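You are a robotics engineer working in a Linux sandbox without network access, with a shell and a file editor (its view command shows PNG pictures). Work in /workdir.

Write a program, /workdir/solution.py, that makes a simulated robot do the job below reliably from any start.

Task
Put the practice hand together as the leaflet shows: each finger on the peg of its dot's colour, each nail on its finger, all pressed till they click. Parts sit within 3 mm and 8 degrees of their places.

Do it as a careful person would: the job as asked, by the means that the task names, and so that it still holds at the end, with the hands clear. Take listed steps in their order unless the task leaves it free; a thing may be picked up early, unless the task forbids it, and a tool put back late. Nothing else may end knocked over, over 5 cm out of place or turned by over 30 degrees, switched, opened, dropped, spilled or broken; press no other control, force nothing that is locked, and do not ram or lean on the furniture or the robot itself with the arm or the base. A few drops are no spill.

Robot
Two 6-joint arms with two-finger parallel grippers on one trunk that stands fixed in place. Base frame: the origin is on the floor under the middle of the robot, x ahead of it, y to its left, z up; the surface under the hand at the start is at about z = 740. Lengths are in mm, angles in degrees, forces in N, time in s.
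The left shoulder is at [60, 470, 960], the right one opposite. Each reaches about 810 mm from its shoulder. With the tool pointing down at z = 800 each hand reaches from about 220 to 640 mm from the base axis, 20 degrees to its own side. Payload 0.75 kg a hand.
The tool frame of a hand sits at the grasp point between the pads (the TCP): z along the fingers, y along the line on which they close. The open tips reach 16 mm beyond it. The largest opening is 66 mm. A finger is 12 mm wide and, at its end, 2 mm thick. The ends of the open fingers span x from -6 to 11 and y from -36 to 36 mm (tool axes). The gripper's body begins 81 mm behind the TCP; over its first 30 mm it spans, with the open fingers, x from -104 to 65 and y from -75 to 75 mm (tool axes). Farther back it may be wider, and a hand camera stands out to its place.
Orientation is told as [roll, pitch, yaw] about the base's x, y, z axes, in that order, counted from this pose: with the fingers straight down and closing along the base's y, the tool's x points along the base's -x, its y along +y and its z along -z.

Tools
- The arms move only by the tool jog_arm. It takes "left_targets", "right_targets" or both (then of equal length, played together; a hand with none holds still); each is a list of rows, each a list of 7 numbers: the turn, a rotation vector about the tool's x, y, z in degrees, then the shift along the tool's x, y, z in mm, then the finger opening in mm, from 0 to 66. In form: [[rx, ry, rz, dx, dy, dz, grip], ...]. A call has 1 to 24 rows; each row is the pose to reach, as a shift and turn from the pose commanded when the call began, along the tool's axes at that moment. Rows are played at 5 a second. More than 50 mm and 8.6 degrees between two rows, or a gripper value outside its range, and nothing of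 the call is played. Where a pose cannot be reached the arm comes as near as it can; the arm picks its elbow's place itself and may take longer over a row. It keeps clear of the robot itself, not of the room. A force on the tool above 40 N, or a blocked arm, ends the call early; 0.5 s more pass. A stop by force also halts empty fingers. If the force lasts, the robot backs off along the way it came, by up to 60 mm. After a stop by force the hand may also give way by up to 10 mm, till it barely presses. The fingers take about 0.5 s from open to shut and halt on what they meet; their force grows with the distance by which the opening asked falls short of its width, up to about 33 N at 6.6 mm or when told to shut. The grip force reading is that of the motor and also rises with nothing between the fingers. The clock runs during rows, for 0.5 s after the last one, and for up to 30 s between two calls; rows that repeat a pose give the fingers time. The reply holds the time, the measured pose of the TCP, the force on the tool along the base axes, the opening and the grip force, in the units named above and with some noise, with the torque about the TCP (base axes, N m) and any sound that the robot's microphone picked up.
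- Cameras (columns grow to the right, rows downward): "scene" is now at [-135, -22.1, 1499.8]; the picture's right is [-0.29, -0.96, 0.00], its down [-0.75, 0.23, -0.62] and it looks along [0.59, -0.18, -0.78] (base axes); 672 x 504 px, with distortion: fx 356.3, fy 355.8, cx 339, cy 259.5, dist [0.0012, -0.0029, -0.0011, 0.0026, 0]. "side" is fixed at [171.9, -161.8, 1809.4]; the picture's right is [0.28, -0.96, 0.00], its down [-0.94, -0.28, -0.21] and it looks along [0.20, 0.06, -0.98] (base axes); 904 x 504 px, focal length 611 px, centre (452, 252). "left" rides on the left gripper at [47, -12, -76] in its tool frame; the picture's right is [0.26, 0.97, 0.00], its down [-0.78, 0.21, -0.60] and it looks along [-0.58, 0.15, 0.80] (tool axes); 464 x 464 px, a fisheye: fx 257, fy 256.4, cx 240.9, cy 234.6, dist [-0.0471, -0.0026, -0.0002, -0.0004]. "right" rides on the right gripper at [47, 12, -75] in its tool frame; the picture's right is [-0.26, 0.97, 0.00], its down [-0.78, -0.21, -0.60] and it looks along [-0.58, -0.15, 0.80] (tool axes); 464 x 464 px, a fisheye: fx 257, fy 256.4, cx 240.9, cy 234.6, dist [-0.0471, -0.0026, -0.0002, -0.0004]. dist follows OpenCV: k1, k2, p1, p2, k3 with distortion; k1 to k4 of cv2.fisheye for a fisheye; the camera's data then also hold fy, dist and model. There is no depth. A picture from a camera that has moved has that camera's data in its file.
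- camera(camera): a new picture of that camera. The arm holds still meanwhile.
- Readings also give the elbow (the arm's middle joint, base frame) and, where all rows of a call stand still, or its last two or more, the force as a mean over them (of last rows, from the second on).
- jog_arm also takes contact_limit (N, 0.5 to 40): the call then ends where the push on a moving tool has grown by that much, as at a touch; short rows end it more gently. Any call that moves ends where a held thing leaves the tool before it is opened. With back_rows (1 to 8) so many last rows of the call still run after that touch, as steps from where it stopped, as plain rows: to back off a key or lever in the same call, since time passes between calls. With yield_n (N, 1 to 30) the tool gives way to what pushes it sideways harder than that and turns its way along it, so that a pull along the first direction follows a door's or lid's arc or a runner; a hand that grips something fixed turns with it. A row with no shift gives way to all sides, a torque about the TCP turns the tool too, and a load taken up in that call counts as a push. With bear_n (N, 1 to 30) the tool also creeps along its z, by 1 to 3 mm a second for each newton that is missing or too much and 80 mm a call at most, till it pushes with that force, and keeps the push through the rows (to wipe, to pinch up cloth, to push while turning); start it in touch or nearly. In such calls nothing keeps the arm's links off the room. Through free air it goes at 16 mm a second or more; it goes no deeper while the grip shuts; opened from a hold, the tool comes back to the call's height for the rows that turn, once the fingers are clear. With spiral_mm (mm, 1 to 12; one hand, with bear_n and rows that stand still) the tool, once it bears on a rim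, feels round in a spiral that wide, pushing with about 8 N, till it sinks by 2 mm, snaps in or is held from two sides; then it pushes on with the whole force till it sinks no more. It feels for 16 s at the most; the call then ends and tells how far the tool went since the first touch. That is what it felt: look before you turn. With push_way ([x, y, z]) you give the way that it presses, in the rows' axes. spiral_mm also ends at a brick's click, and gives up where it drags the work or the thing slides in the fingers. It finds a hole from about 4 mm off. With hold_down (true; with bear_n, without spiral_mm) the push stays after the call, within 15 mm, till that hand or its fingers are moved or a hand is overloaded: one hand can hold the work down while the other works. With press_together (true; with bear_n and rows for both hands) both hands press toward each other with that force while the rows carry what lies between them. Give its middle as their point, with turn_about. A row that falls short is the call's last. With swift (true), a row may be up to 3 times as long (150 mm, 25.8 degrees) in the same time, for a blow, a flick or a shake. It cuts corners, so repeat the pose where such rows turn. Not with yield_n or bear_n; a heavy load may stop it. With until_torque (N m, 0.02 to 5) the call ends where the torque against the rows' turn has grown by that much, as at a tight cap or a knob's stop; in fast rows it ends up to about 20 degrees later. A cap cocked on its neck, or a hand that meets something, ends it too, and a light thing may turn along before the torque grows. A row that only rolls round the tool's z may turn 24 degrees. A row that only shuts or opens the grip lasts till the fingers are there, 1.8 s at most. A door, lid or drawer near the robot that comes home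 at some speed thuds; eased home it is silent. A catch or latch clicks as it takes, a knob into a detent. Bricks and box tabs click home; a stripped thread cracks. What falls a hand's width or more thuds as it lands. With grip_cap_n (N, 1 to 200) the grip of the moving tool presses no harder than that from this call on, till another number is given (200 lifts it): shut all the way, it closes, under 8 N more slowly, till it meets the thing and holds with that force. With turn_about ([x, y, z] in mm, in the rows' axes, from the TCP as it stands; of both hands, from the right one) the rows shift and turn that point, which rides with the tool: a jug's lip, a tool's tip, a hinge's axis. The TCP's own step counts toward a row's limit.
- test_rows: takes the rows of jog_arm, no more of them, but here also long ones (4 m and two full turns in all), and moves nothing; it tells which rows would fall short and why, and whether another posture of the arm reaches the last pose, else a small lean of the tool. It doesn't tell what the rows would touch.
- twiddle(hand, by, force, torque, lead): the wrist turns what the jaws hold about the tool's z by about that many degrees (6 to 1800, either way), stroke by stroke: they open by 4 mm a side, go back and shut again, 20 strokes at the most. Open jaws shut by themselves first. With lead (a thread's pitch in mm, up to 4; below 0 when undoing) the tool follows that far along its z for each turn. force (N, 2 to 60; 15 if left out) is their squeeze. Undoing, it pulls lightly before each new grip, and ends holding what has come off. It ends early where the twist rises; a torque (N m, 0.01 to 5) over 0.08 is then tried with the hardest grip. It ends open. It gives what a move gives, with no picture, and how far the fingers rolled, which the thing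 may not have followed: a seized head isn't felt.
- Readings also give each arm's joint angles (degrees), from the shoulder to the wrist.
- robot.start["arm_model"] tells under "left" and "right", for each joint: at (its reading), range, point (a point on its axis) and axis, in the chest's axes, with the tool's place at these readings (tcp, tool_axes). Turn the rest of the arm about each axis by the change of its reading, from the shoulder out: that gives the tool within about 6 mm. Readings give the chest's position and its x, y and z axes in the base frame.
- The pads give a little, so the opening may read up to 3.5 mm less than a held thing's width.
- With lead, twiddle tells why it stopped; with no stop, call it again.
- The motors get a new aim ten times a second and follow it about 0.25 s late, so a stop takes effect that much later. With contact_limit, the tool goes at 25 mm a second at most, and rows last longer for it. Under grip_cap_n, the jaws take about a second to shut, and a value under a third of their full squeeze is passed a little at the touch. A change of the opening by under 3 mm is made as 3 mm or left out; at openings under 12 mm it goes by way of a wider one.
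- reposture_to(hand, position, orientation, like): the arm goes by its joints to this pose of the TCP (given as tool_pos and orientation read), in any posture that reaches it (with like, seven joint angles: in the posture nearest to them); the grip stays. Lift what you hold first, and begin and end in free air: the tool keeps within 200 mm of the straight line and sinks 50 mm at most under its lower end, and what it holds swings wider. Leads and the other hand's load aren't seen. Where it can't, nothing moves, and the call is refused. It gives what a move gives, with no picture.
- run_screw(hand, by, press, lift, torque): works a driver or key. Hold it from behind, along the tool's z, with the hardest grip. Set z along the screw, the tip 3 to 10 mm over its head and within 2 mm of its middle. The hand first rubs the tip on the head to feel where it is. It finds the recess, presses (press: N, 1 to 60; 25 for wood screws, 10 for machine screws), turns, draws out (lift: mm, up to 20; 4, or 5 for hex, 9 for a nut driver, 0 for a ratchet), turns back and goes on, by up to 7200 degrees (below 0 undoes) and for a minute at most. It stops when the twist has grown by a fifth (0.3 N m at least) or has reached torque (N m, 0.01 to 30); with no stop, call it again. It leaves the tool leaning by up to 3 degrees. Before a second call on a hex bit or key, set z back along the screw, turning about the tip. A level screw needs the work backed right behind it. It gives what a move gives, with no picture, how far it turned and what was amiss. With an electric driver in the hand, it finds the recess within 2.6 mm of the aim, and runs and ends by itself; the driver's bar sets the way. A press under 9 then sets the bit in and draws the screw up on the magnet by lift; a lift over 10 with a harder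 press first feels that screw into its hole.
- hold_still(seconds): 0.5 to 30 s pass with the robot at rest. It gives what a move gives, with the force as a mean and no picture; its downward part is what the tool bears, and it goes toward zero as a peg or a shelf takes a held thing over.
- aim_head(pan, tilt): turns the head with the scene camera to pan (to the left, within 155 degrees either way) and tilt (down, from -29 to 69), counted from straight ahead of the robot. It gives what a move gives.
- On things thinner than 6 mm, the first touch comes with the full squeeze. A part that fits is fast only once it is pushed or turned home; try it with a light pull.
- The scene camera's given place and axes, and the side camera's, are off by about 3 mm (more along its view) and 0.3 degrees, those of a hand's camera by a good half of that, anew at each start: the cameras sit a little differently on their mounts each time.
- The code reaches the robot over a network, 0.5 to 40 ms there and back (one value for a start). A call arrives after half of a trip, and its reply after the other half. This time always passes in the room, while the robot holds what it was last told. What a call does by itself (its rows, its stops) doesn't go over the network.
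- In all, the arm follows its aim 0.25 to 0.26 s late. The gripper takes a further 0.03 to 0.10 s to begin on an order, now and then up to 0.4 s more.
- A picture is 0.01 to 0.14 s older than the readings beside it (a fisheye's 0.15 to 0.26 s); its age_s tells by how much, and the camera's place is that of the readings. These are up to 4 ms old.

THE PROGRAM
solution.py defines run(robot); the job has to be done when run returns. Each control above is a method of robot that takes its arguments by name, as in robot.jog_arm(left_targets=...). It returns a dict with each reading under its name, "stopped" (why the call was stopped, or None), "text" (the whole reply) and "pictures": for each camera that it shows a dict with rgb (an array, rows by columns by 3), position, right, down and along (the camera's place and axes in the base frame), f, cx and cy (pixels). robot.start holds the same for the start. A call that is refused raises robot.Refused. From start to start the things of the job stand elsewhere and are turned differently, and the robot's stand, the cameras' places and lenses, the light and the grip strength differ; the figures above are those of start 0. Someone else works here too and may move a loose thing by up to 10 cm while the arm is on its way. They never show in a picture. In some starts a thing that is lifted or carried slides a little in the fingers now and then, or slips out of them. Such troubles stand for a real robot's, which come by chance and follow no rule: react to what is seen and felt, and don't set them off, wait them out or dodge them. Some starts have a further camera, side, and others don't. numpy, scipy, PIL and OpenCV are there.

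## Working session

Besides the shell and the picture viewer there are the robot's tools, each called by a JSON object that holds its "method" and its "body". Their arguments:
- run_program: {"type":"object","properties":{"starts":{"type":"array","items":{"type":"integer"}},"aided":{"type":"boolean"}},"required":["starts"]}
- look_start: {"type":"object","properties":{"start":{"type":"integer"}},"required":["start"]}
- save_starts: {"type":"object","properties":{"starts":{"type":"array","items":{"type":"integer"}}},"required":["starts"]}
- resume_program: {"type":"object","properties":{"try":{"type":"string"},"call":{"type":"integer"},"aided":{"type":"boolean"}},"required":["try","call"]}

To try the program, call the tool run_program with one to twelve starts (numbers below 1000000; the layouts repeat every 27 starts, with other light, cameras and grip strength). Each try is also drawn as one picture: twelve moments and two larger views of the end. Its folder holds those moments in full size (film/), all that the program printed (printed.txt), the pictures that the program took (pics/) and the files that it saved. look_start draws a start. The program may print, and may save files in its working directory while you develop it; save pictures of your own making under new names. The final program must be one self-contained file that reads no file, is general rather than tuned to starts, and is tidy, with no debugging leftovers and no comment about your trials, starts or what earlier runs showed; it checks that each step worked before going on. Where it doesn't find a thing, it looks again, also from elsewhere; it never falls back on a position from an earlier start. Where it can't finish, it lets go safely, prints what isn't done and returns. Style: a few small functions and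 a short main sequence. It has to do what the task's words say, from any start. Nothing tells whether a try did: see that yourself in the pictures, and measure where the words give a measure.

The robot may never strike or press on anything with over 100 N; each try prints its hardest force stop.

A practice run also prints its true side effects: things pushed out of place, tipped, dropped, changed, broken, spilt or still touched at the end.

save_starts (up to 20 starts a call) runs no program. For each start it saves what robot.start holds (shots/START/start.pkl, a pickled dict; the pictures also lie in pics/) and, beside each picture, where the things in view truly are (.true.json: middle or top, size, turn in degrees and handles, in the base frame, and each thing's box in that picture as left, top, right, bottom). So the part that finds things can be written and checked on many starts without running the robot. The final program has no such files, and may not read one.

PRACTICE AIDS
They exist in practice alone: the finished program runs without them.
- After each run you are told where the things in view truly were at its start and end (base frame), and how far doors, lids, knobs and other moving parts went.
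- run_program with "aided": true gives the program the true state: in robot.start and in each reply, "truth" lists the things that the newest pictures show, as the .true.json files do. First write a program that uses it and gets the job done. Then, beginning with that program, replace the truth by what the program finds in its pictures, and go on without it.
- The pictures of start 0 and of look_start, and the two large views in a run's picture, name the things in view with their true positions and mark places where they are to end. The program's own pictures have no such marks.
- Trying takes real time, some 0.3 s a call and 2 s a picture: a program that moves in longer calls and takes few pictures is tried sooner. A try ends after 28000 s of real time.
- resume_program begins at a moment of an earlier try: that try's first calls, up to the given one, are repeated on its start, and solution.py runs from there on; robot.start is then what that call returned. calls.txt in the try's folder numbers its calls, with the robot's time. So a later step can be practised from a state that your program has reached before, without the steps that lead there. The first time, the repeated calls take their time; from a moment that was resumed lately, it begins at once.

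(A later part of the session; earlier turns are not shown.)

```bash
cd /workdir; cat e_bench.py f_job.py
```

```text
# --------------------------------------------------------------- the bench

CRUISE = TABLE + 85
PLATFORM = (twist(0, 0, 700), (188, 700, 139))
GRIPPER = np.array([(x, side * y, z) for side in (1, -1) for x, y, z in
                    [(-104, 45, -85), (-40, 75, -85), (40, 75, -85), (65, 45, -85), (60, 24, -66), (-104, 45, -150)]])


class Bench:
    """The two arms, and what is known of the things on the table."""

    def __init__(self, robot):
        self.link = Link(robot)
        self.right, self.left = Arm(self.link, "right"), Arm(self.link, "left")
        self.base = self.holder = self.rack = self.leaflet = None
        self.loose, self.last_seen, self.mounted = [], {}, {}
        for arm in (self.right, self.left):
            view = arm.look()
            view.hiding = []
            tool, share = view.fit(jaw_shape(arm.width, -GREY), arm.pose, (2, 2, 2, .1, .1, .1), (14, 10, 6, 3, 2))
            if share > .5:
                arm.mount = inv(tool) @ view.pose

    def survey(self):
        """Find everything roughly with the head's camera, the arms out of its way."""
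        self.park(self.left)
        self.park(self.right)
        for pan, tilt in ((-15, 52), (-30, 46), (0, 58), (-22, 54)):
            self.link.call("aim_head", pan=pan, tilt=tilt)
            view = self.link.picture("scene")
            flat = flatten(view)
            flat /= np.median(flat[30:210, 200:550].mean(2))
            self.leaflet = leaflet_foot(flat.mean(2))
            flat[self.depth_behind_leaflet(GRID) > 0] = 1
            contrast, strip = rectangle(np.clip(2 * flat.max(2) - flat.min(2), .6, 1.6), 52, 210)
            plate = rectangle(-np.clip(flat.mean(2), .4, .9), 250, 250)[1]
            base, share = view.fit(self.hand(), plate @ twist(z=PLATE), (6, 6, .1, .1, .1, 3), (3, 2, 2))
            if share > .6 and contrast > .12:
                self.base, self.holder, self.loose = level(base), strip @ twist(z=29), skin_patches(flat * 100)
                return
        raise Trouble("the hand's base or the nail holder is not to be seen")

    def depth_behind_leaflet(self, points):
        if self.leaflet is None:
            return np.full(points.shape[:-1], -np.inf)
        local = (points[..., :2] - self.leaflet[:2, 3]) @ self.leaflet[:2, :2]
        return np.where(np.abs(local[..., 1]) < 300 + local[..., 0].clip(0), local[..., 0], -np.inf)

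    def hand(self):
        """The shape of the base with the parts that are on it by now."""
        return BASE + [piece for name, pose in self.mounted.items()
                       for piece in moved(SHAPES[name], pose, 1 + (name in NAILS))]

    def seat(self, name):
        """Where a part belongs; a nail's place follows its finger, which has some play on its peg."""
        if name in FINGERS:
            return self.base @ SEATS[name]
        finger = NAILS[name][0]
        return self.base @ self.mounted.get(finger, SEATS[finger]) @ seat_on_finger(name)

    def free(self, points, but=None, margin=0):
        """Whether these points keep out of everything but the finger that lies at a given pose."""
        boxes = [PLATFORM, (self.holder, (32, 112, 29)),
                 (self.base @ twist(z=-6), (130, 130, 10)), (self.base @ twist(50, 8), (82, 70, 46))]
        boxes += [(self.base @ SEATS[name] @ twist(-FINGERS[name][0] / 2), (50, 14, 26))
                  for name in self.mounted if name in FINGERS]
        boxes += [(middle, (length / 2 + 4, 15, 22)) for middle, length in self.loose
                  if but is None or norm(middle[:2, 3] - but[:2, 3]) > 30]
        if self.leaflet is not None:
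            boxes.append((self.leaflet @ twist(ry=20) @ twist(90, 0, 130), (104, 226, 170)))
        return points[:, 2].min() > TABLE and not any(
            (np.abs(place(inv(pose), points)) < np.add(half, (margin, margin, 0))).all(1).any() for pose, half in boxes)

    def fits(self, tool, opening, but=None, margin=0):
        """Whether the gripper has room at a pose."""
        points = np.vstack([piece.corners for piece in jaw_shape(opening)] + [GRIPPER])
        body = place(tool, GRIPPER)
        return body[:, 2].min() > TABLE + 10 and self.free(place(tool, points), but, margin)

    def aloft(self, arm, pose):
        """A pose near this one where the hand has room to turn, whatever it holds."""
        pose = twist(z=max(0, CRUISE - pose[2, 3])) @ pose
        if pose[2, 3] < 900:
            pose[0, 3] = max(pose[0, 3], 262)
        depth = self.depth_behind_leaflet(pose[:3, 3])
        if depth > -80:
            pose[:3, 3] -= self.leaflet[:3, 0] * (depth + 80)
        return arm.drawn_in(pose)

    def travel(self, arm, goal):
        ends = [(pose, self.aloft(arm, pose)) for pose in (arm.pose, goal)]
        arm.move(goal, last=2, via=[above for pose, above in ends if norm(above - pose) > 3])

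    def park(self, arm):
        spot = twist(230, arm.shoulder[1] * 1.55, 1040) @ DOWN
        if norm(arm.pose[:3, 3] - spot[:3, 3]) > 40:
            self.travel(arm, spot)

    def use(self, arm):
        """Get an arm ready for work, the other one out of its way."""
        self.park(self.left if arm is self.right else self.right)
        if not arm.calibrated:
            self.calibrate(arm)
        return arm

    def lookout(self, arm, target, height=120, swing=0, back=80):
        """A pose in reach from which the hand camera sees a point on the table."""
        spot = target[:2] - twist(rz=swing)[:2, :2] @ unit(target[:2] - arm.shoulder[:2]) * back
        spot = self.aloft(arm, twist(*spot, TABLE + height) @ DOWN)[:3, 3]
        return twist(*spot, rz=np.degrees(np.arctan2(*(target[:2] - spot[:2])[::-1]))) @ DOWN

    def look_round(self, spots):
        """Close views of the table: at these spots first, then all over it."""
        for spot in [*spots, *itertools.product((250, 410, 570), range(250, -700, -160))]:
            arm = self.use(self.right if norm(spot - self.right.shoulder[:2]) < 680 else self.left)
            arm.grip = 66
            self.travel(arm, self.lookout(arm, spot))
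            yield spot, arm.look()

    def calibrate(self, arm):
        """Find the errors of an arm's joint readings by looking at the base from several sides."""
        seen, prior = [], np.r_[np.zeros(6), self.base[:2, 3], heading(self.base)]

        def base_of(x):
            return twist(*x[6:8], TABLE + PLATE, rz=x[8])

        def misfit(x):
            misses = [untwist(inv(base_of(x)) @ arm.forward(q + x[:6]) @ arm.mount @ base) for q, base in seen]
            return np.r_[(x - prior) / (1, 1, 1, 4, 4, 4, 4, 4, 1), np.ravel(misses / np.repeat([.5, .15], 3))]

        x = prior
        for height, swing, lean in ((130, -25, twist()), (90, 15, twist(rz=15)), (90, -80, twist(rz=-15)),
                                    (90, -25, twist(ry=12))):
            self.travel(arm, arm.drawn_in(self.lookout(arm, self.base[:3, 3], height, swing, 65) @ lean))
            view = arm.look()
            guess = view.search(self.hand(), base_of(x), 12 if seen else 39, (-8, -4, 0, 4, 8), 3)
            found, share = view.fit(self.hand(), guess, (10, 10, 10, 4, 4, 6), (14, 10, 8, 5, 3, 2, 2))
            if share < .65:
                raise Trouble("the base is not where it was")
            seen.append((arm.q, inv(view.pose) @ found))
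            best = least_squares(misfit, x, loss="soft_l1")
            x = best.x
            arm.offset = x[:6]
        if np.abs(best.fun[9:]).max() > 8:
            raise Trouble("the views of the base do not agree")
        arm.calibrated, self.base = True, base_of(x)


# ---------------------------------------------------------- taking the parts

def grip_at(along, height, turn=0, pitch=0, roll=0):
    """The tool's pose in a part's frame, the tips of the jaws at a given place."""
    return twist(along, 0, height, rz=turn) @ twist(ry=pitch) @ twist(rx=roll) @ twist(PAD_X, 0, TIP_Z) @ DOWN


FINGER_GRIP, NAIL_GRIP = grip_at(-28, 4), grip_at(-1, -1)


def middle_of(name, pose):
    return pose @ twist(-FINGERS[name][0] / 2)


def locate_finger(bench, name):
    """Look at the loose fingers from close by, the likeliest first, till the right dot shows."""
    length, *_, dot, _ = FINGERS[name]

    def unlikeliness(patch):
        known = name in bench.last_seen and norm(patch[0][:2, 3] - bench.last_seen[name][:2, 3]) < 30
        return -1 if known else abs(patch[1] - length - 5)

    for spot, view in bench.look_round(middle[:2, 3] for middle, _ in sorted(bench.loose, key=unlikeliness)):
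        for (middle, _), turn in itertools.product(skin_patches(flatten(view)), (0, 180)):
            if norm(middle[:2, 3] - spot) < 120:
                guess = middle @ twist(rz=turn) @ twist(length / 2)
                pose, share = view.fit(SHAPES[name], guess, (6, 6, 2, .3, .3, 8), (8, 6, 4, 2, 2))
                if share > .7 and view.shows(dot, place(pose, DOT)):
                    bench.last_seen[name] = middle_of(name, pose)
                    return level(pose)
    raise Trouble("the %s finger is not to be seen" % name)


def take_hold(arm, pose, grip, widths, lifts):
    """Go down the last bit, shut the jaws on a part and lift it gently."""
    if arm.creep(pose @ grip, .7) > 2.5:
        raise Trouble("the jaws do not get round the part")
    arm.open(0)
    if not widths[0] < arm.width < widths[1]:
        raise Trouble("the jaws missed the part")
    arm.hold, start = inv(arm.pose) @ pose, arm.pose
    for height in lifts:
        arm.move(twist(z=height) @ start, .4, .2)


def pick_finger(bench, arm, name, pose, grip, opening):
    arm.grip = opening
    bench.travel(arm, arm.drawn_in(pose @ grip @ twist(z=-45)))
    for back, span in ((35, 15), (18, 4)):
        arm.move(pose @ grip @ twist(z=-back), last=.3)
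        view = arm.look()
        pose, share = view.fit(SHAPES[name], view.search(SHAPES[name], pose, span, (-4, 0, 4)), (5, 5, 3, .3, .3, 5))
        if share < .6:
            raise Trouble("the %s finger is not where it was" % name)
        pose = level(pose)
    take_hold(arm, pose, grip, (10, 23), (10,))


def ready_for_fitting(bench, pose, but, stretch=585, margin=0):
    """Whether the right hand can take a finger that lies so by its root, from straight above."""
    tool = pose @ FINGER_GRIP
    return (bench.right.stretch(tool) < stretch and bench.fits(tool, 30, but, margin)
            and bench.right.reaches(tool, stretch))


def good_spots(bench, name, pose):
    """Free places for a finger where the right hand can take it well, those nearest to its pose first."""
    here = middle_of(name, pose)
    body = at_height(np.array(list(itertools.product(np.linspace(0, -FINGERS[name][0], 6), (-9, 9)))), 5)
    spots = [twist(x, y, TABLE, rz=turn) for x in range(260, 540, 30) for y in range(-210, 130, 30)
             for turn in range(-120, 150, 30)]
    spots = [spot for spot in spots if bench.right.stretch(spot @ FINGER_GRIP) < 565
             and bench.free(place(spot, body), here, 18) and bench.fits(spot @ FINGER_GRIP, 30, here, 12)]
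    return sorted(spots, key=lambda spot: norm(untwist(inv(pose) @ spot) * (1, 1, 0, 0, 0, .5)))


def plan_relay(bench, name, pose):
    """An arm, its grip on an awkward finger before and after shutting, its opening and a better spot."""
    length, here, spots = FINGERS[name][0], middle_of(name, pose), good_spots(bench, name, pose)
    ways = itertools.product((length * -.45, -15, 22 - length), (0, 180), (0, 15, -15, 30, -30, -42),
                             (0, 8, -8, 16, -16), (0, 15, -15, 30, -30))
    for along, turn, pitch, roll, skew in sorted(ways, key=lambda w: abs(w[2]) / 25 + abs(w[3]) / 8 + abs(w[4]) / 15
                                                 + abs(w[0] / length + .45) * 2):
        opening = 30 + abs(skew) / 4
        height = 3 + (5 * abs(pitch) + 13 * abs(roll)) / 60
        grip, shut = grip_at(along, height, turn + skew, pitch, roll), grip_at(along, height, turn, pitch, roll)
        for arm in (bench.right, bench.left):
            if arm.stretch(pose @ grip) < 585 and bench.fits(pose @ grip, opening, here) and arm.reaches(pose @ grip):
                for spot in spots:
                    if (arm.stretch(spot @ shut) < 580 and bench.fits(spot @ shut, opening, here, 6)
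                            and arm.reaches(spot @ shut) and bench.right.reaches(spot @ FINGER_GRIP)):
                        return arm, grip, shut, opening, spot
    raise Trouble("the %s finger lies out of reach" % name)


def put_down(bench, arm, tool):
    bench.travel(arm, twist(z=25) @ tool)
    arm.move(twist(z=6) @ tool, last=.5)
    arm.move(tool, .4, .2)
    arm.hold = None
    arm.open(30)
    arm.move(arm.pose @ twist(z=-30), 1, .5)


def relay(bench, name, pose):
    """Lay a finger down where the right hand can take it well."""
    arm, grip, shut, opening, spot = plan_relay(bench, name, pose)
    pick_finger(bench, bench.use(arm), name, pose, grip, opening)
    put_down(bench, arm, spot @ shut)
    bench.last_seen[name] = middle_of(name, spot)
    bench.loose = [patch for patch in bench.loose if norm(patch[0][:2, 3] - middle_of(name, pose)[:2, 3]) > 30]
    bench.loose.append((middle_of(name, spot), FINGERS[name][0] + 5))


def fetch_finger(bench, name):
    for _ in range(3):
        pose = locate_finger(bench, name)
        if ready_for_fitting(bench, pose, middle_of(name, pose)):
            return pick_finger(bench, bench.use(bench.right), name, pose, FINGER_GRIP, 30)
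        relay(bench, name, pose)
    raise Trouble("the %s finger does not come to lie well" % name)


def find_holder(bench, view, span=0):
    """Correct the holder's pose from a close view, and learn the order of the nails on it."""
    holder = bench.holder
    if span:
        holder = view.search(holder_shape(())[:1], holder, span, (-4, 0, 4), 2)
    if bench.rack is None:
        seen = [view.colours(place(holder @ post, NAIL_TOP)) for post in POSTS]
        bench.rack = min(itertools.permutations(NAILS), key=lambda rack: sum(c[name] for c, name in zip(seen, rack)))
    shape = holder_shape([name if name not in bench.mounted else None for name in bench.rack])
    holder, share = view.fit(shape, view.search(shape, holder, 4, (-2, 0, 2), 1), (5, 5, 4 if span else 1, .3, .3, 3))
    if share < .6:
        raise Trouble("the nail holder is not where it was")
    bench.holder = level(holder)


def fetch_nail(bench, name):
    arm = bench.use(bench.right)
    arm.grip = 28
    bench.travel(arm, arm.drawn_in(twist(z=35) @ bench.holder @ NAIL_GRIP))
    find_holder(bench, arm.look(), 16)
    post = POSTS[bench.rack.index(name)]
    for height in (22, 9):
        arm.move(twist(z=height) @ bench.holder @ post @ NAIL_GRIP, last=.3)
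        view = arm.look()
        find_holder(bench, view)
        if not view.shows(name, place(bench.holder @ post, NAIL_TOP)):
            raise Trouble("the %s nail is not on its post" % name)
    take_hold(arm, bench.holder @ post, NAIL_GRIP, (10, 22), (4, 9, 16))


# --------------------------------------------------------- fitting the parts

def find_hand(bench, view, span=0):
    """Correct the base's pose from a close view."""
    hand, base = bench.hand(), bench.base
    if span:
        base = view.fit(hand, view.search(hand, base, span, (-3, 0, 3), 2), (5, 5, 4, .3, .3, 3), (8, 6, 4, 3))[0]
    base, share = view.fit(hand, level(base), (2, 2, 2, .2, .2, .6))
    if share < .6:
        raise Trouble("the base is not where it was")
    bench.base = base


def find_play(bench, view, finger):
    """Note how far a finger is turned on its peg."""
    peg = twist(-ROOT_TO_PEG)
    pose, share = view.fit(moved(SHAPES[finger], inv(peg)), bench.base @ bench.mounted[finger] @ peg,
                           (.3, .3, .1, .1, .1, 1.5), (6, 4, 3, 2))
    if share > .55:
        slot = place(inv(bench.seat(finger) @ peg) @ pose, (ROOT_TO_PEG + TIP_TO_SLOT - FINGERS[finger][0], 0, 0))
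        bench.mounted[finger] = SEATS[finger] @ peg @ twist(rz=np.degrees(slot[1] / slot[0])) @ inv(peg)


def sight(bench, name, span=0):
    """Look at the held part and at its seat: the part's shift and turn from there."""
    arm = bench.right
    view = arm.look()
    doubt = (3, .7, 1.5, 1.5, 3, 1) if name in FINGERS else (3, 1, .6, 1, 3, 1)
    pose, share = view.fit(SHAPES[name], arm.pose @ arm.hold, doubt, (10, 6, 4, 3, 2, 2))
    if share < .55:
        raise Trouble("the part is not where it was in the jaws")
    arm.hold = inv(arm.pose) @ pose
    view.hiding += moved(SHAPES[name], pose, 3)
    find_hand(bench, view, span)
    if name in NAILS:
        find_play(bench, view, NAILS[name][0])
    return untwist(inv(bench.seat(name)) @ pose)


def lower_into_place(bench, name):
    """Bring the held part over its seat by sight, then lower it till its peg or tab is well in."""
    arm = bench.right
    hover, steps, inside = (6.5, (4.5, 2.5, 1), 2.6) if name in FINGERS else (9.5, (6, 3.5, 1), 4.2)

    def tool(height):
        return twist(z=height) @ bench.seat(name) @ inv(arm.hold)

    def gap():
        return arm.pose[2, 3] - tool(0)[2, 3]

    bench.travel(arm, arm.drawn_in(tool(42)))
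    sight(bench, name, 14)
    arm.move(arm.drawn_in(tool(24)), last=.3)
    sight(bench, name)
    arm.creep(tool(hover + 4), 1)
    sight(bench, name)
    for _ in range(12):
        arm.creep(tool(hover), .4)
        miss = sight(bench, name)
        if norm(miss[:2]) < 1 and abs(miss[5]) < 1:
            for height in steps:
                if gap() < height + 4.5:
                    arm.move(tool(height), .3, .15, touching=True)
            if gap() > inside and name in FINGERS:
                arm.press([6])
            elif gap() > inside:
                arm.feel()
            miss = sight(bench, name)
            if miss[2] < inside and norm(miss[:2]) < 2.5:
                return
            arm.rise(hover + 1 - miss[2])
    raise Trouble("the part does not go into its seat")


def let_go(arm, name):
    arm.hold = None
    arm.open(arm.width + 4.5)
    arm.move(twist(z=20 if name in FINGERS else 12) @ arm.pose, .6, .3)


def press_home(bench, name):
    """Press on a part with the tips of the shut jaws."""
    arm = bench.right
    tool = bench.seat(name) @ (grip_at(-ROOT_TO_PEG, 17.5) if name in FINGERS else grip_at(-1, 4))
    arm.open(0)
    arm.creep(twist(z=4) @ tool, .8)
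    arm.move(tool, .3, .15, touching=True)
    arm.press((8, 14, 20, 26, 32, 38, 52))
    arm.rise(8)


def is_in_place(bench, name):
    """Look down on a part's seat, and note whether the part is there."""
    arm = bench.right
    arm.grip = 50
    over = arm.drawn_in(bench.seat(name) @ grip_at(-25, 40))
    if norm(over[:2, 3] - arm.pose[:2, 3]) > 45:
        bench.travel(arm, over)
    else:
        arm.move(over)
    view = arm.look()
    jaws = view.hiding
    view.hiding = jaws + moved(SHAPES[name], bench.seat(name), 3)
    find_hand(bench, view, 6)
    if name in NAILS:
        find_play(bench, view, NAILS[name][0])
    view.hiding = jaws + [piece for nail in bench.mounted if nail in NAILS and nail != name
                          for piece in moved(SHAPES[nail], bench.seat(nail), 3)]
    pose, share = view.fit(SHAPES[name], bench.seat(name), (2, 2, 1, 1, 1, 3))
    miss = untwist(inv(bench.seat(name)) @ pose)
    if share < .55 or norm(miss[:3]) > 2.8 or norm(miss[3:]) > 7:
        bench.mounted.pop(name, None)
        return False
    bench.mounted[name] = inv(bench.base) @ bench.seat(name)
    if name in FINGERS:
        find_play(bench, view, name)
    return True


def click_home(bench, name, due):
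    """Press till the clicks that are due have been heard: this part first, then any that may have come loose."""
    under = [NAILS[name][0]] if name in NAILS else []
    for part in [name, *under, *(other for other in bench.mounted if other not in (name, *under))]:
        if bench.link.clicks < due and is_in_place(bench, part):
            press_home(bench, part)
    return bench.link.clicks >= due


# ----------------------------------------------------------------- the job

def back_off(bench):
    for arm in (bench.right, bench.left):
        if arm.pose[2, 3] < CRUISE:
            arm.relax()
            arm.play([arm.joints_for(arm.drawn_in(twist(z=30) @ arm.pose)) + arm.lead(arm.q)])


def empty_hands(bench, name):
    """Lay a part that is still held on a free bit of the table."""
    finger, height = (name, 0) if name in FINGERS else (NAILS[name][0], TAB)
    for arm in (bench.right, bench.left):
        if arm.hold is not None:
            tools = (spot @ twist(z=height) @ inv(arm.hold) for spot in good_spots(bench, finger, twist(400)))
            tool = next((tool for tool in tools if bench.fits(tool, 30) and arm.reaches(tool)), None)
            if tool is None:
                raise Trouble("there is no room to lay the part down")
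            put_down(bench, bench.use(arm), tool)
            bench.survey()


def is_well_held(arm, name):
    if arm.hold is None:
        return False
    off = untwist(arm.hold @ (FINGER_GRIP if name in FINGERS else NAIL_GRIP))
    return name in NAILS or norm(off[:3]) < 8 and norm(off[3:]) < 8


def assemble(bench, name):
    """Fetch a part, fit it and press it home; after any trouble look afresh and try again."""
    due, released = bench.link.clicks + 1, name in bench.mounted
    for attempt in range(7):
        try:
            if attempt:
                back_off(bench)
            if attempt or name in FINGERS:
                bench.survey()
            if not released:
                if not is_well_held(bench.right, name):
                    empty_hands(bench, name)
                    (fetch_finger if name in FINGERS else fetch_nail)(bench, name)
                lower_into_place(bench, name)
                released = True
                let_go(bench.right, name)
                if bench.link.clicks < due:
                    press_home(bench, name)
            released = is_in_place(bench, name)
            if released:
                return click_home(bench, name, due)
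        except Trouble as trouble:
            print("%s: %s" % (name, trouble))
    return False


def clear_away(bench, name):
    """Lay down what is held and take both hands clear; whether that worked."""
    for _ in range(3):
        try:
            back_off(bench)
            empty_hands(bench, name)
            bench.park(bench.right)
            bench.park(bench.left)
            return True
        except Trouble as trouble:
            print("clearing away: %s" % trouble)
    return False


def run(robot):
    bench, undone = Bench(robot), list(SHAPES)
    for name in 2 * undone:
        if name in undone and (name in FINGERS or NAILS[name][0] in bench.mounted):
            if assemble(bench, name):
                undone.remove(name)
            elif not clear_away(bench, name):
                break
    clear_away(bench, name)
    print("not done: " + ", ".join(undone) if undone else "all ten parts are in place and have clicked")
```

```bash
cd /workdir; cat dev.py; echo ------; cat v1.py; echo ------; cat v2.py; echo ------; cat shots.py; echo -----; cat z4.py z5.py; cat off.py build.sh lg.sh
```

```text
import pickle, time, sys, traceback
np.set_printoptions(precision=2, suppress=True, linewidth=200)
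LOG = []; STATE = dict(bench=None, calls=0, t0=time.time())
def overlay(view, items, s=2):
    im = cv2.resize(np.clip(view.image, 0, 255).astype(np.uint8)[..., ::-1], None, fx=s, fy=s, interpolation=cv2.INTER_CUBIC)
    for pixels in items:
        for u in pixels:
            cv2.circle(im, tuple(int(v) for v in ((u + .5) * s - .5) * 16), 12, (0, 255, 255), -1, cv2.LINE_AA, 4)
    return np.ascontiguousarray(im[::-1, ::-1]) if view.fisheye else im
def log(*a):
    print(*a, file=STATE['file']); STATE['file'].flush()
def shape_name(shape):
    return 'base' if shape[0] is BASE[0] else next((n for n, s in SHAPES.items() if s is shape), 'other')
_fit = View.fit
def fit(self, shape, guess, doubt, reaches=(6, 4, 3, 2, 2)):
    pose, share = _fit(self, shape, guess, doubt, reaches)
    who = sys._getframe(1).f_code.co_name
    if not hasattr(self, 'number'):
        self.number = len(LOG); self.marks = []
        LOG.append(dict(tag=who, view={k: v for k, v in self.__dict__.items() if k not in ('hiding', 'marks', 'image')}, fits=[], mounted=dict(STATE['bench'].mounted) if STATE['bench'] else {}, tool=getattr(self, 'tool', None)))
        LOG[-1]['view']['image'] = np.clip(self.image.round(), 0, 255).astype(np.uint8)
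    e = LOG[self.number]
    e['fits'].append((who, shape_name(shape), guess, pose, share))
    px = self.outline(shape, pose)[1]
    if share > .3: self.marks.append(px)
    cv2.imwrite(f"ov_{self.number:03d}_{e['tag']}.jpg", overlay(self, self.marks))
    log(f'   [{self.number}] {who} {shape_name(shape)} {share:.2f} n{len(px)}', untwist(inv(guess) @ pose))
    return pose, share
View.fit = fit
_look = Arm.look
def look(self):
    v = _look(self); v.tool = (self.name, self.pose, self.width, self.q, self.offset, self.mount); return v
Arm.look = look
_rect = rectangle
def rectangle(*a):
    r = _rect(*a); log('   rectangle', a[1], round(r[0], 2), untwist(r[1])); return r
_move = Arm.move
def move(self, goal, *a, **k):
    q0, aim0 = self.q, self.aim
    _move(self, goal, *a, **k)
    if STATE.get('moves', True):
        log('         mv', sys._getframe(1).f_code.co_name, self.name[0], 'miss', place(self.pose, (0, 0, TIP_Z)) - place(goal, (0, 0, TIP_Z)), 'st', round(self.stretch(goal)), 'want', (self.joints_for(goal) - q0)[:3], 'short', (self.joints_for(goal) - self.q), 'trim', self.trim, 'slack', self.slack)
Arm.move = move
_call = Link.call
def call(self, control, **kw):
    r = _call(self, control, **kw)
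    STATE['calls'] += 1; STATE['clock'] = r.get('clock', STATE.get('clock'))
    if r.get('truth'): STATE['truth'] = r['truth']
    f = sys._getframe(1); chain = []
    while f and len(chain) < 5: chain.append(f.f_code.co_name); f = f.f_back
    extra = [l for l in r['text'].split('\n') if not l.startswith(('left_', 'right_', 'chest', 'head ', 'clock', 'right joints', 'left joints', 'stops so')) and l.strip() and 'picture' not in l]
    if extra and control != 'camera' or 'heard' in r['text'] or 'press' in chain or 'feel' in chain:
        n = 'left' if 'left_targets' in kw else 'right'
        log('      ', STATE['calls'], [c for c in chain if c not in ('jog', 'play', 'g')][:2], r.get(n + '_tool_pos'), 'F', r.get(n + '_force'), 'w', r.get(n + '_gripper_width'), [e[:100] for e in extra] or '')
    return r
Link.call = call
_sight = sight
def sight(*a):
    r = _sight(*a); log('      miss', r, 'hold', untwist(inv(a[0].right.hold) @ DOWN @ twist(-PAD_X, 0, -TIP_Z))); return r
_terr = Trouble.__init__
def terr(self, *a): _terr(self, *a); log('TROUBLE', *a, 'call', STATE['calls'])
Trouble.__init__ = terr
def traced(f):
    def g(*a, **k):
        names = [x for x in a if isinstance(x, str)] + [x.name for x in a if isinstance(x, Arm)]
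        b = STATE['bench']
        log(f.__name__, *names, 'call', STATE['calls'], 'clock', STATE.get('clock'), 'real', round(time.time() - STATE['t0']))
        if f.__name__ == 'assemble' and not STATE.get('resumed'): checkpoint(a[1])
        r = f(*a, **k)
        if f.__name__ == 'plan_relay': log('   plan', r[0].name, untwist(r[1] @ DOWN), r[3], untwist(r[4]))
        if f.__name__ == 'locate_finger': log('   at', untwist(r))
        if f.__name__ == 'take_hold': log('   width', a[0].width, 'off', untwist(a[0].hold @ a[2]))
        if f.__name__ == 'is_in_place':
            log('   ->', r, 'clicks', b.link.clicks, 'of', len(b.mounted), [(t['name'], t['centre'], t['yaw'], t['tilt']) for t in STATE.get('truth', []) if a[1] in t['name'] or 'base' in t['name']])
        return r
    g.__name__ = f.__name__
    return g
def checkpoint(name):
    import os
    if os.path.exists(f'state_{name}.pkl'): name += '2'
    b = STATE['bench']
    d = {k: v for k, v in b.__dict__.items() if k not in ('link', 'right', 'left')}
    arms = {n: {k: v for k, v in getattr(b, n).__dict__.items() if k not in ('link', 'reply')} for n in ('right', 'left')}
    pickle.dump((d, arms, STATE['calls'], b.link.clicks), open(f'state_{name}.pkl', 'wb'))
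def revive(robot, path):
    d, arms, STATE['calls'], clicks = pickle.load(open(path, 'rb'))
    b = Bench.__new__(Bench); b.__dict__.update(d); b.link = Link(robot); b.link.clicks = clicks
    for n, s in arms.items():
        A = Arm.__new__(Arm); A.__dict__.update(s); A.link = b.link; A.reply = robot.start; setattr(b, n, A)
        if 'lead' in s: del A.lead; A.trim, A.slack = np.zeros(6), np.array([.13, .1, .03, .13, .2, .13]); A.hold = None; A.read(robot.start); A.relax()
    STATE['bench'] = b
    return b
for _n in 'locate_finger take_hold pick_finger plan_relay relay fetch_finger fetch_nail lower_into_place let_go press_home is_in_place assemble put_down clear_away'.split():
    if _n in globals(): globals()[_n] = traced(globals()[_n])
Bench.calibrate = traced(Bench.calibrate)
_init = Bench.__init__
def init(self, robot):
    _init(self, robot); STATE['bench'] = self
Bench.__init__ = init
_run = run
def run(robot):
    STATE['file'] = open('log.txt', 'w')
    try:
        (main if 'main' in globals() else _run)(robot)
    except BaseException:
        log(traceback.format_exc()); raise
    finally:
        pickle.dump(LOG, open('log.pkl', 'wb'))
------
from shots import *
import time, sys
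np.set_printoptions(precision=2, suppress=True, linewidth=200)
STEP=2.0
GRID = np.stack(np.meshgrid(np.arange(120, 860, STEP), np.arange(-900, 480, STEP), indexing="ij"), -1)
def body(name): return np.vstack([p.corners for p in SHAPES[name]])
def lying(name, roll=0, pitch=0):
    pose = twist(ry=pitch) @ twist(rx=roll)
    c = place(pose, np.vstack([body(name)] + [oblong(3.5, 1.6, -6.3)] * (name in NAILS)))
    mid = (body(name).min(0) + body(name).max(0)) / 2
    return twist(*-place(pose, mid)[:2], -c[:, 2].min()) @ pose
def rests(name):
    return [(r, 0) for r in (0, 45, -45, 90, -90, 180)] if name in FINGERS else [(0, -22), (43, -6), (-43, -6), (180, 0)]
def oblongs(mask, length, width):
    cells = at_height(np.array(list(itertools.product(np.arange(-30, 31) * STEP, repeat=2))), 0)
    scores = []
    for turn in range(0, 180, 6):
        out = (np.abs(place(twist(rz=-turn), cells)[:, :2]) - (length / 2, width / 2)).max(1).reshape(61, 61)
        inner, ring = out < 0, (out > 2) & (out < 8)
        scores.append(cv2.filter2D(mask.astype(np.float32), -1, inner / inner.sum() - ring / ring.sum()))
    best = np.max(scores, 0)
    peaks = np.argwhere((best == cv2.dilate(best, np.ones((9, 9)))) & (best > .3))
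    return sorted(((best[i, j], i, j, 6 * np.argmax([s[i, j] for s in scores])) for i, j in peaks), reverse=True)
def candidates(view, name, base, known):
    onplate = (np.abs(place(inv(base), np.dstack([GRID, np.zeros(GRID.shape[:2])]))[..., :2]) < 124).all(-1)
    floor = TABLE + PLATE * onplate
    P = np.dstack([GRID, floor + (9 if name in FINGERS else 4)])
    pts = place(inv(view.pose), P); px = view.project(pts)
    flat = view.look_up(px) * view.in_sight(pts, px)[..., None]
    red, green, blue = flat.transpose(2, 0, 1); light = flat.mean(2)
    if name in FINGERS: mask = (red - blue > .22 * light + 6) & (green > blue)
    else:
        mask = norm(flat / (light[..., None] + 1) - COLOURS[name], axis=2) < .3
        if name == 'white': mask &= light > 1.25 * np.percentile(light[light > 0], 70)
    mask[mask] = ~view.covers(known, P[mask])
    size = np.ptp(body(name), axis=0)
    return [(s, twist(*GRID[i, j], floor[i, j], rz=t)) for s, i, j, t in oblongs(mask, size[0], size[1])]
def lies(view, name, spot):
    out = []
    for (r, p), turn in itertools.product(rests(name), (0, 180)):
        rest = lying(name, r, p); shape = moved(SHAPES[name], rest)
        pose, share = view.fit(shape, spot @ twist(rz=turn), (6, 6, 4, 12, 5, 8) if name in FINGERS else (5, 5, 2, 2, 2, 12), (8, 6, 4, 2, 2))
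        n = len(view.outline(shape, pose)[0])
        out.append((share, n, r, turn, pose @ rest, pose))
    return out
if __name__ == '__main__':
  ims = []
  for run in sorted(glob.glob('runs/%s_*' % sys.argv[1])):
    try: S, base, holder = shots(run)
    except FileNotFoundError: continue
    for n, v, t in S[:-1]:
        if not t: continue
        t0 = time.time(); C = candidates(v, n, base, moved(BASE[1:], base)); t1 = time.time()
        d = [norm(c[1][:2, 3] - t['centre'][:2]) for c in C]
        if not C or min(d) > 15: print(n, t['tilt'], 'MISSED', [(round(c[0], 2), round(x)) for c, x in zip(C, d)]); continue
        k = int(np.argmin(d)); L = sorted(lies(v, n, C[k][1]), key=lambda l: -l[1] * (l[0] - .5) if n in FINGERS else -l[0])
        tilt = lambda p: round(np.degrees(np.arccos(p[2, 2])))
        print('%7s %3d' % (n, t['tilt']), 'cand %d/%d %.2f d%.0f' % (k, len(C), C[k][0], d[k]), 'yaw err %4.0f' % wrap(heading(L[0][4]) + 90 * 0 - t['yaw'] - 90), 'z %.1f' % (L[0][5][2, 3] - TABLE), [('%.2f' % l[0], l[1], l[2], l[3], tilt(l[4])) for l in L[:4]], '%.1f %.1f' % (t1 - t0, time.time() - t1))
        r = 90 if n in FINGERS else 45
        im = cv2.resize(crop(v, t['centre'], r, 270 // r, v.outline(SHAPES[n], L[0][4])[1]), (270, 270), interpolation=cv2.INTER_AREA); cv2.putText(im, '%s %d/%d' % (n, t['tilt'], tilt(L[0][4])), (3, 15), 0, .5, (0, 255, 255)); ims.append(im)
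  sheet(ims, 6)
------
from v1 import *
def agree(view, shape, pose, tol=.45):
    _, pixels, normals, colours = view.outline(shape, pose, 1.5)
    offsets, clear = view.edges(pixels, normals, colours, 2)
    return (np.exp(-(offsets / tol) ** 2) * clear).mean()
for run in sorted(glob.glob('runs/035_*')):
    try: S, base, holder = shots(run)
    except FileNotFoundError: continue
    for n, v, t in S[:-1]:
        if not t: continue
        C = candidates(v, n, base, moved(BASE[1:], base))
        d = [norm(c[1][:2, 3] - t['centre'][:2]) for c in C]
        k = int(np.argmin(d)); L = sorted(((agree(v, SHAPES[n], l[4]), l) for l in lies(v, n, C[k][1])), key=lambda x: -x[0])
        print('%7s %3d' % (n, t['tilt']), [('%.2f' % a, l[2], l[3], '%.1f' % (l[5][2,3] - TABLE)) for a, l in L[:4]])
------
import pickle, glob, numpy as np, cv2
from solution import *
def shots(run):
    L, base, holder = pickle.load(open(run + '/shots.pkl', 'rb'))
    out = []
    for n, d, t in L:
        v = View.__new__(View); v.__dict__.update(d)
        if 'tool' in d: v.hiding = moved(jaw_shape(d['tool'][2]), d['tool'][1])
        out.append((n, v, t))
    return out, base, holder
def crop(v, point, r=45, s=4, marks=()):
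    u = v.pixels(np.array([point], float))[0].round().astype(int)
    im = cv2.copyMakeBorder(np.clip(v.image, 0, 255).astype(np.uint8)[..., ::-1], 400, 400, 400, 400, cv2.BORDER_CONSTANT)
    im = cv2.resize(im[u[1] + 400 - r:u[1] + 400 + r, u[0] + 400 - r:u[0] + 400 + r], None, fx=s, fy=s, interpolation=cv2.INTER_CUBIC)
    for m in marks:
        cv2.circle(im, tuple(int(x) for x in ((m - u + r + .5) * s - .5) * 16), 12, (0, 255, 255), -1, cv2.LINE_AA, 4)
    return np.ascontiguousarray(im[::-1, ::-1]) if v.fisheye else im
def sheet(ims, cols, path='view/a.png'):
    ims = ims + [np.zeros_like(ims[0])] * (-len(ims) % cols)
    cv2.imwrite(path, np.vstack([np.hstack(ims[i:i + cols]) for i in range(0, len(ims), cols)]))
if __name__ == '__main__':
    ims = []
    for run in sorted(glob.glob('runs/035_*'))[:3]:
        S = shots(run)[0]
        for n, v, t in S[1:-1:2]:
            im = crop(v, t['centre'], 45, 3); cv2.putText(im, '%s %d' % (n, t['tilt']), (3, 15), 0, .5, (0, 0, 0)); ims.append(im)
    sheet(ims, 5)
-----
def truth_of(name):
    return next((t for t in STATE.get('truth', []) if name in t['name']), None)
def main(robot):
    bench = Bench(robot); bench.survey(); arm = bench.right
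    rng = np.random.default_rng(int(robot.start['right_tool_pos'][0] * 10))
    shots = []
    spots = good_spots(bench, 'thumb', twist(330, -60))
    used = []
    for name in NAILS:
        try:
            fetch_nail(bench, name)
            spot = next(s for s in spots if all(norm(s[:2, 3] - u) > 55 for u in used))
            used.append(spot[:2, 3])
            h = rng.choice([25, 45, 65])
            bench.travel(arm, spot @ twist(z=h) @ NAIL_GRIP)
            arm.hold = None
            arm.grip = arm.width + 3
            arm.jog([[0, 0, 0, rng.normal() * 8, rng.normal() * 8, 0]])
            arm.relax()
            bench.mounted[name] = twist(z=-500)
            arm.grip = 66
            bench.travel(arm, bench.lookout(arm, spot[:3, 3]))
            v = arm.look(); t = truth_of(name)
            log('DROP', name, h, spot[:2, 3], t)
            shots.append((name, v, t))
            if t:
                arm.grip = 40
                bench.travel(arm, bench.lookout(arm, np.array(t['centre']), 55, 0, 15))
                shots.append((name, arm.look(), truth_of(name)))
        except Trouble:
            back_off(bench)
    bench.park(arm)
    shots.append(('scene', bench.link.picture('scene'), STATE['truth']))
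    pickle.dump(([(n, v.__dict__ | dict(hiding=[]), t) for n, v, t in shots], bench.base, bench.holder), open('shots.pkl', 'wb'))
def truth_of(name):
    return next((t for t in STATE.get('truth', []) if name in t['name'] and 'nail' not in t['name']), None)
def main(robot):
    bench = Bench(robot); bench.survey(); arm = bench.right
    rng = np.random.default_rng(int(robot.start['right_tool_pos'][0] * 10))
    shots = []
    for name in FINGERS:
        try:
            bench.survey()
            fetch_finger(bench, name)
            goal = bench.seat(name) @ FINGER_GRIP
            f = rng.choice([.3, .6, .85, 1])
            goal[:3, 3] = arm.pose[:3, 3] * (1 - f) + goal[:3, 3] * f + np.r_[rng.normal(size=2) * 8, 0]
            goal[2, 3] = rng.choice([810, 825])
            goal = arm.drawn_in(goal @ twist(rz=rng.normal() * 15, ry=rng.normal() * 6))
            bench.travel(arm, goal)
            arm.hold = None
            arm.grip = arm.width + 4
            arm.jog([[rng.normal() * 3, 0, 0, rng.normal() * 12, rng.normal() * 20, 0]])
            arm.relax()
            arm.grip = 66
            bench.travel(arm, bench.lookout(arm, goal[:3, 3]))
            v = arm.look(); t = truth_of(name)
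            log('DROP', name, f, goal[:3, 3], t)
            shots.append((name, v, t))
            if t:
                bench.travel(arm, bench.lookout(arm, np.array(t['centre']), 85, 40, 35))
                shots.append((name, arm.look(), truth_of(name)))
        except Trouble:
            back_off(bench)
    bench.park(arm)
    shots.append(('scene', bench.link.picture('scene'), STATE['truth']))
    pickle.dump(([(n, v.__dict__ | dict(hiding=[]), t) for n, v, t in shots], bench.base, bench.holder), open('shots.pkl', 'wb'))
from solution import *
import solution as S
class Fake:
    class Refused(Exception): pass
    start=None
def bench_of(run,part):
    return revive(Fake,f'/workdir/runs/{run}/state_{part}.pkl')
STATE['file']=open('/dev/stdout','w')
#!/bin/bash
cat a_geo.py b_see.py c_arm.py d_find.py e_bench.py f_job.py "$@" > solution.py
python3 -c "import solution"
#!/bin/bash
# usage: lg.sh rundir from-part [to-part]
awk -v a="assemble $2 " -v b="assemble ${3:-zzz} " 'index($0,a)==1{p=1} index($0,b)==1{p=0} p' $1/log.txt | cut -c1-${W:-150}
```

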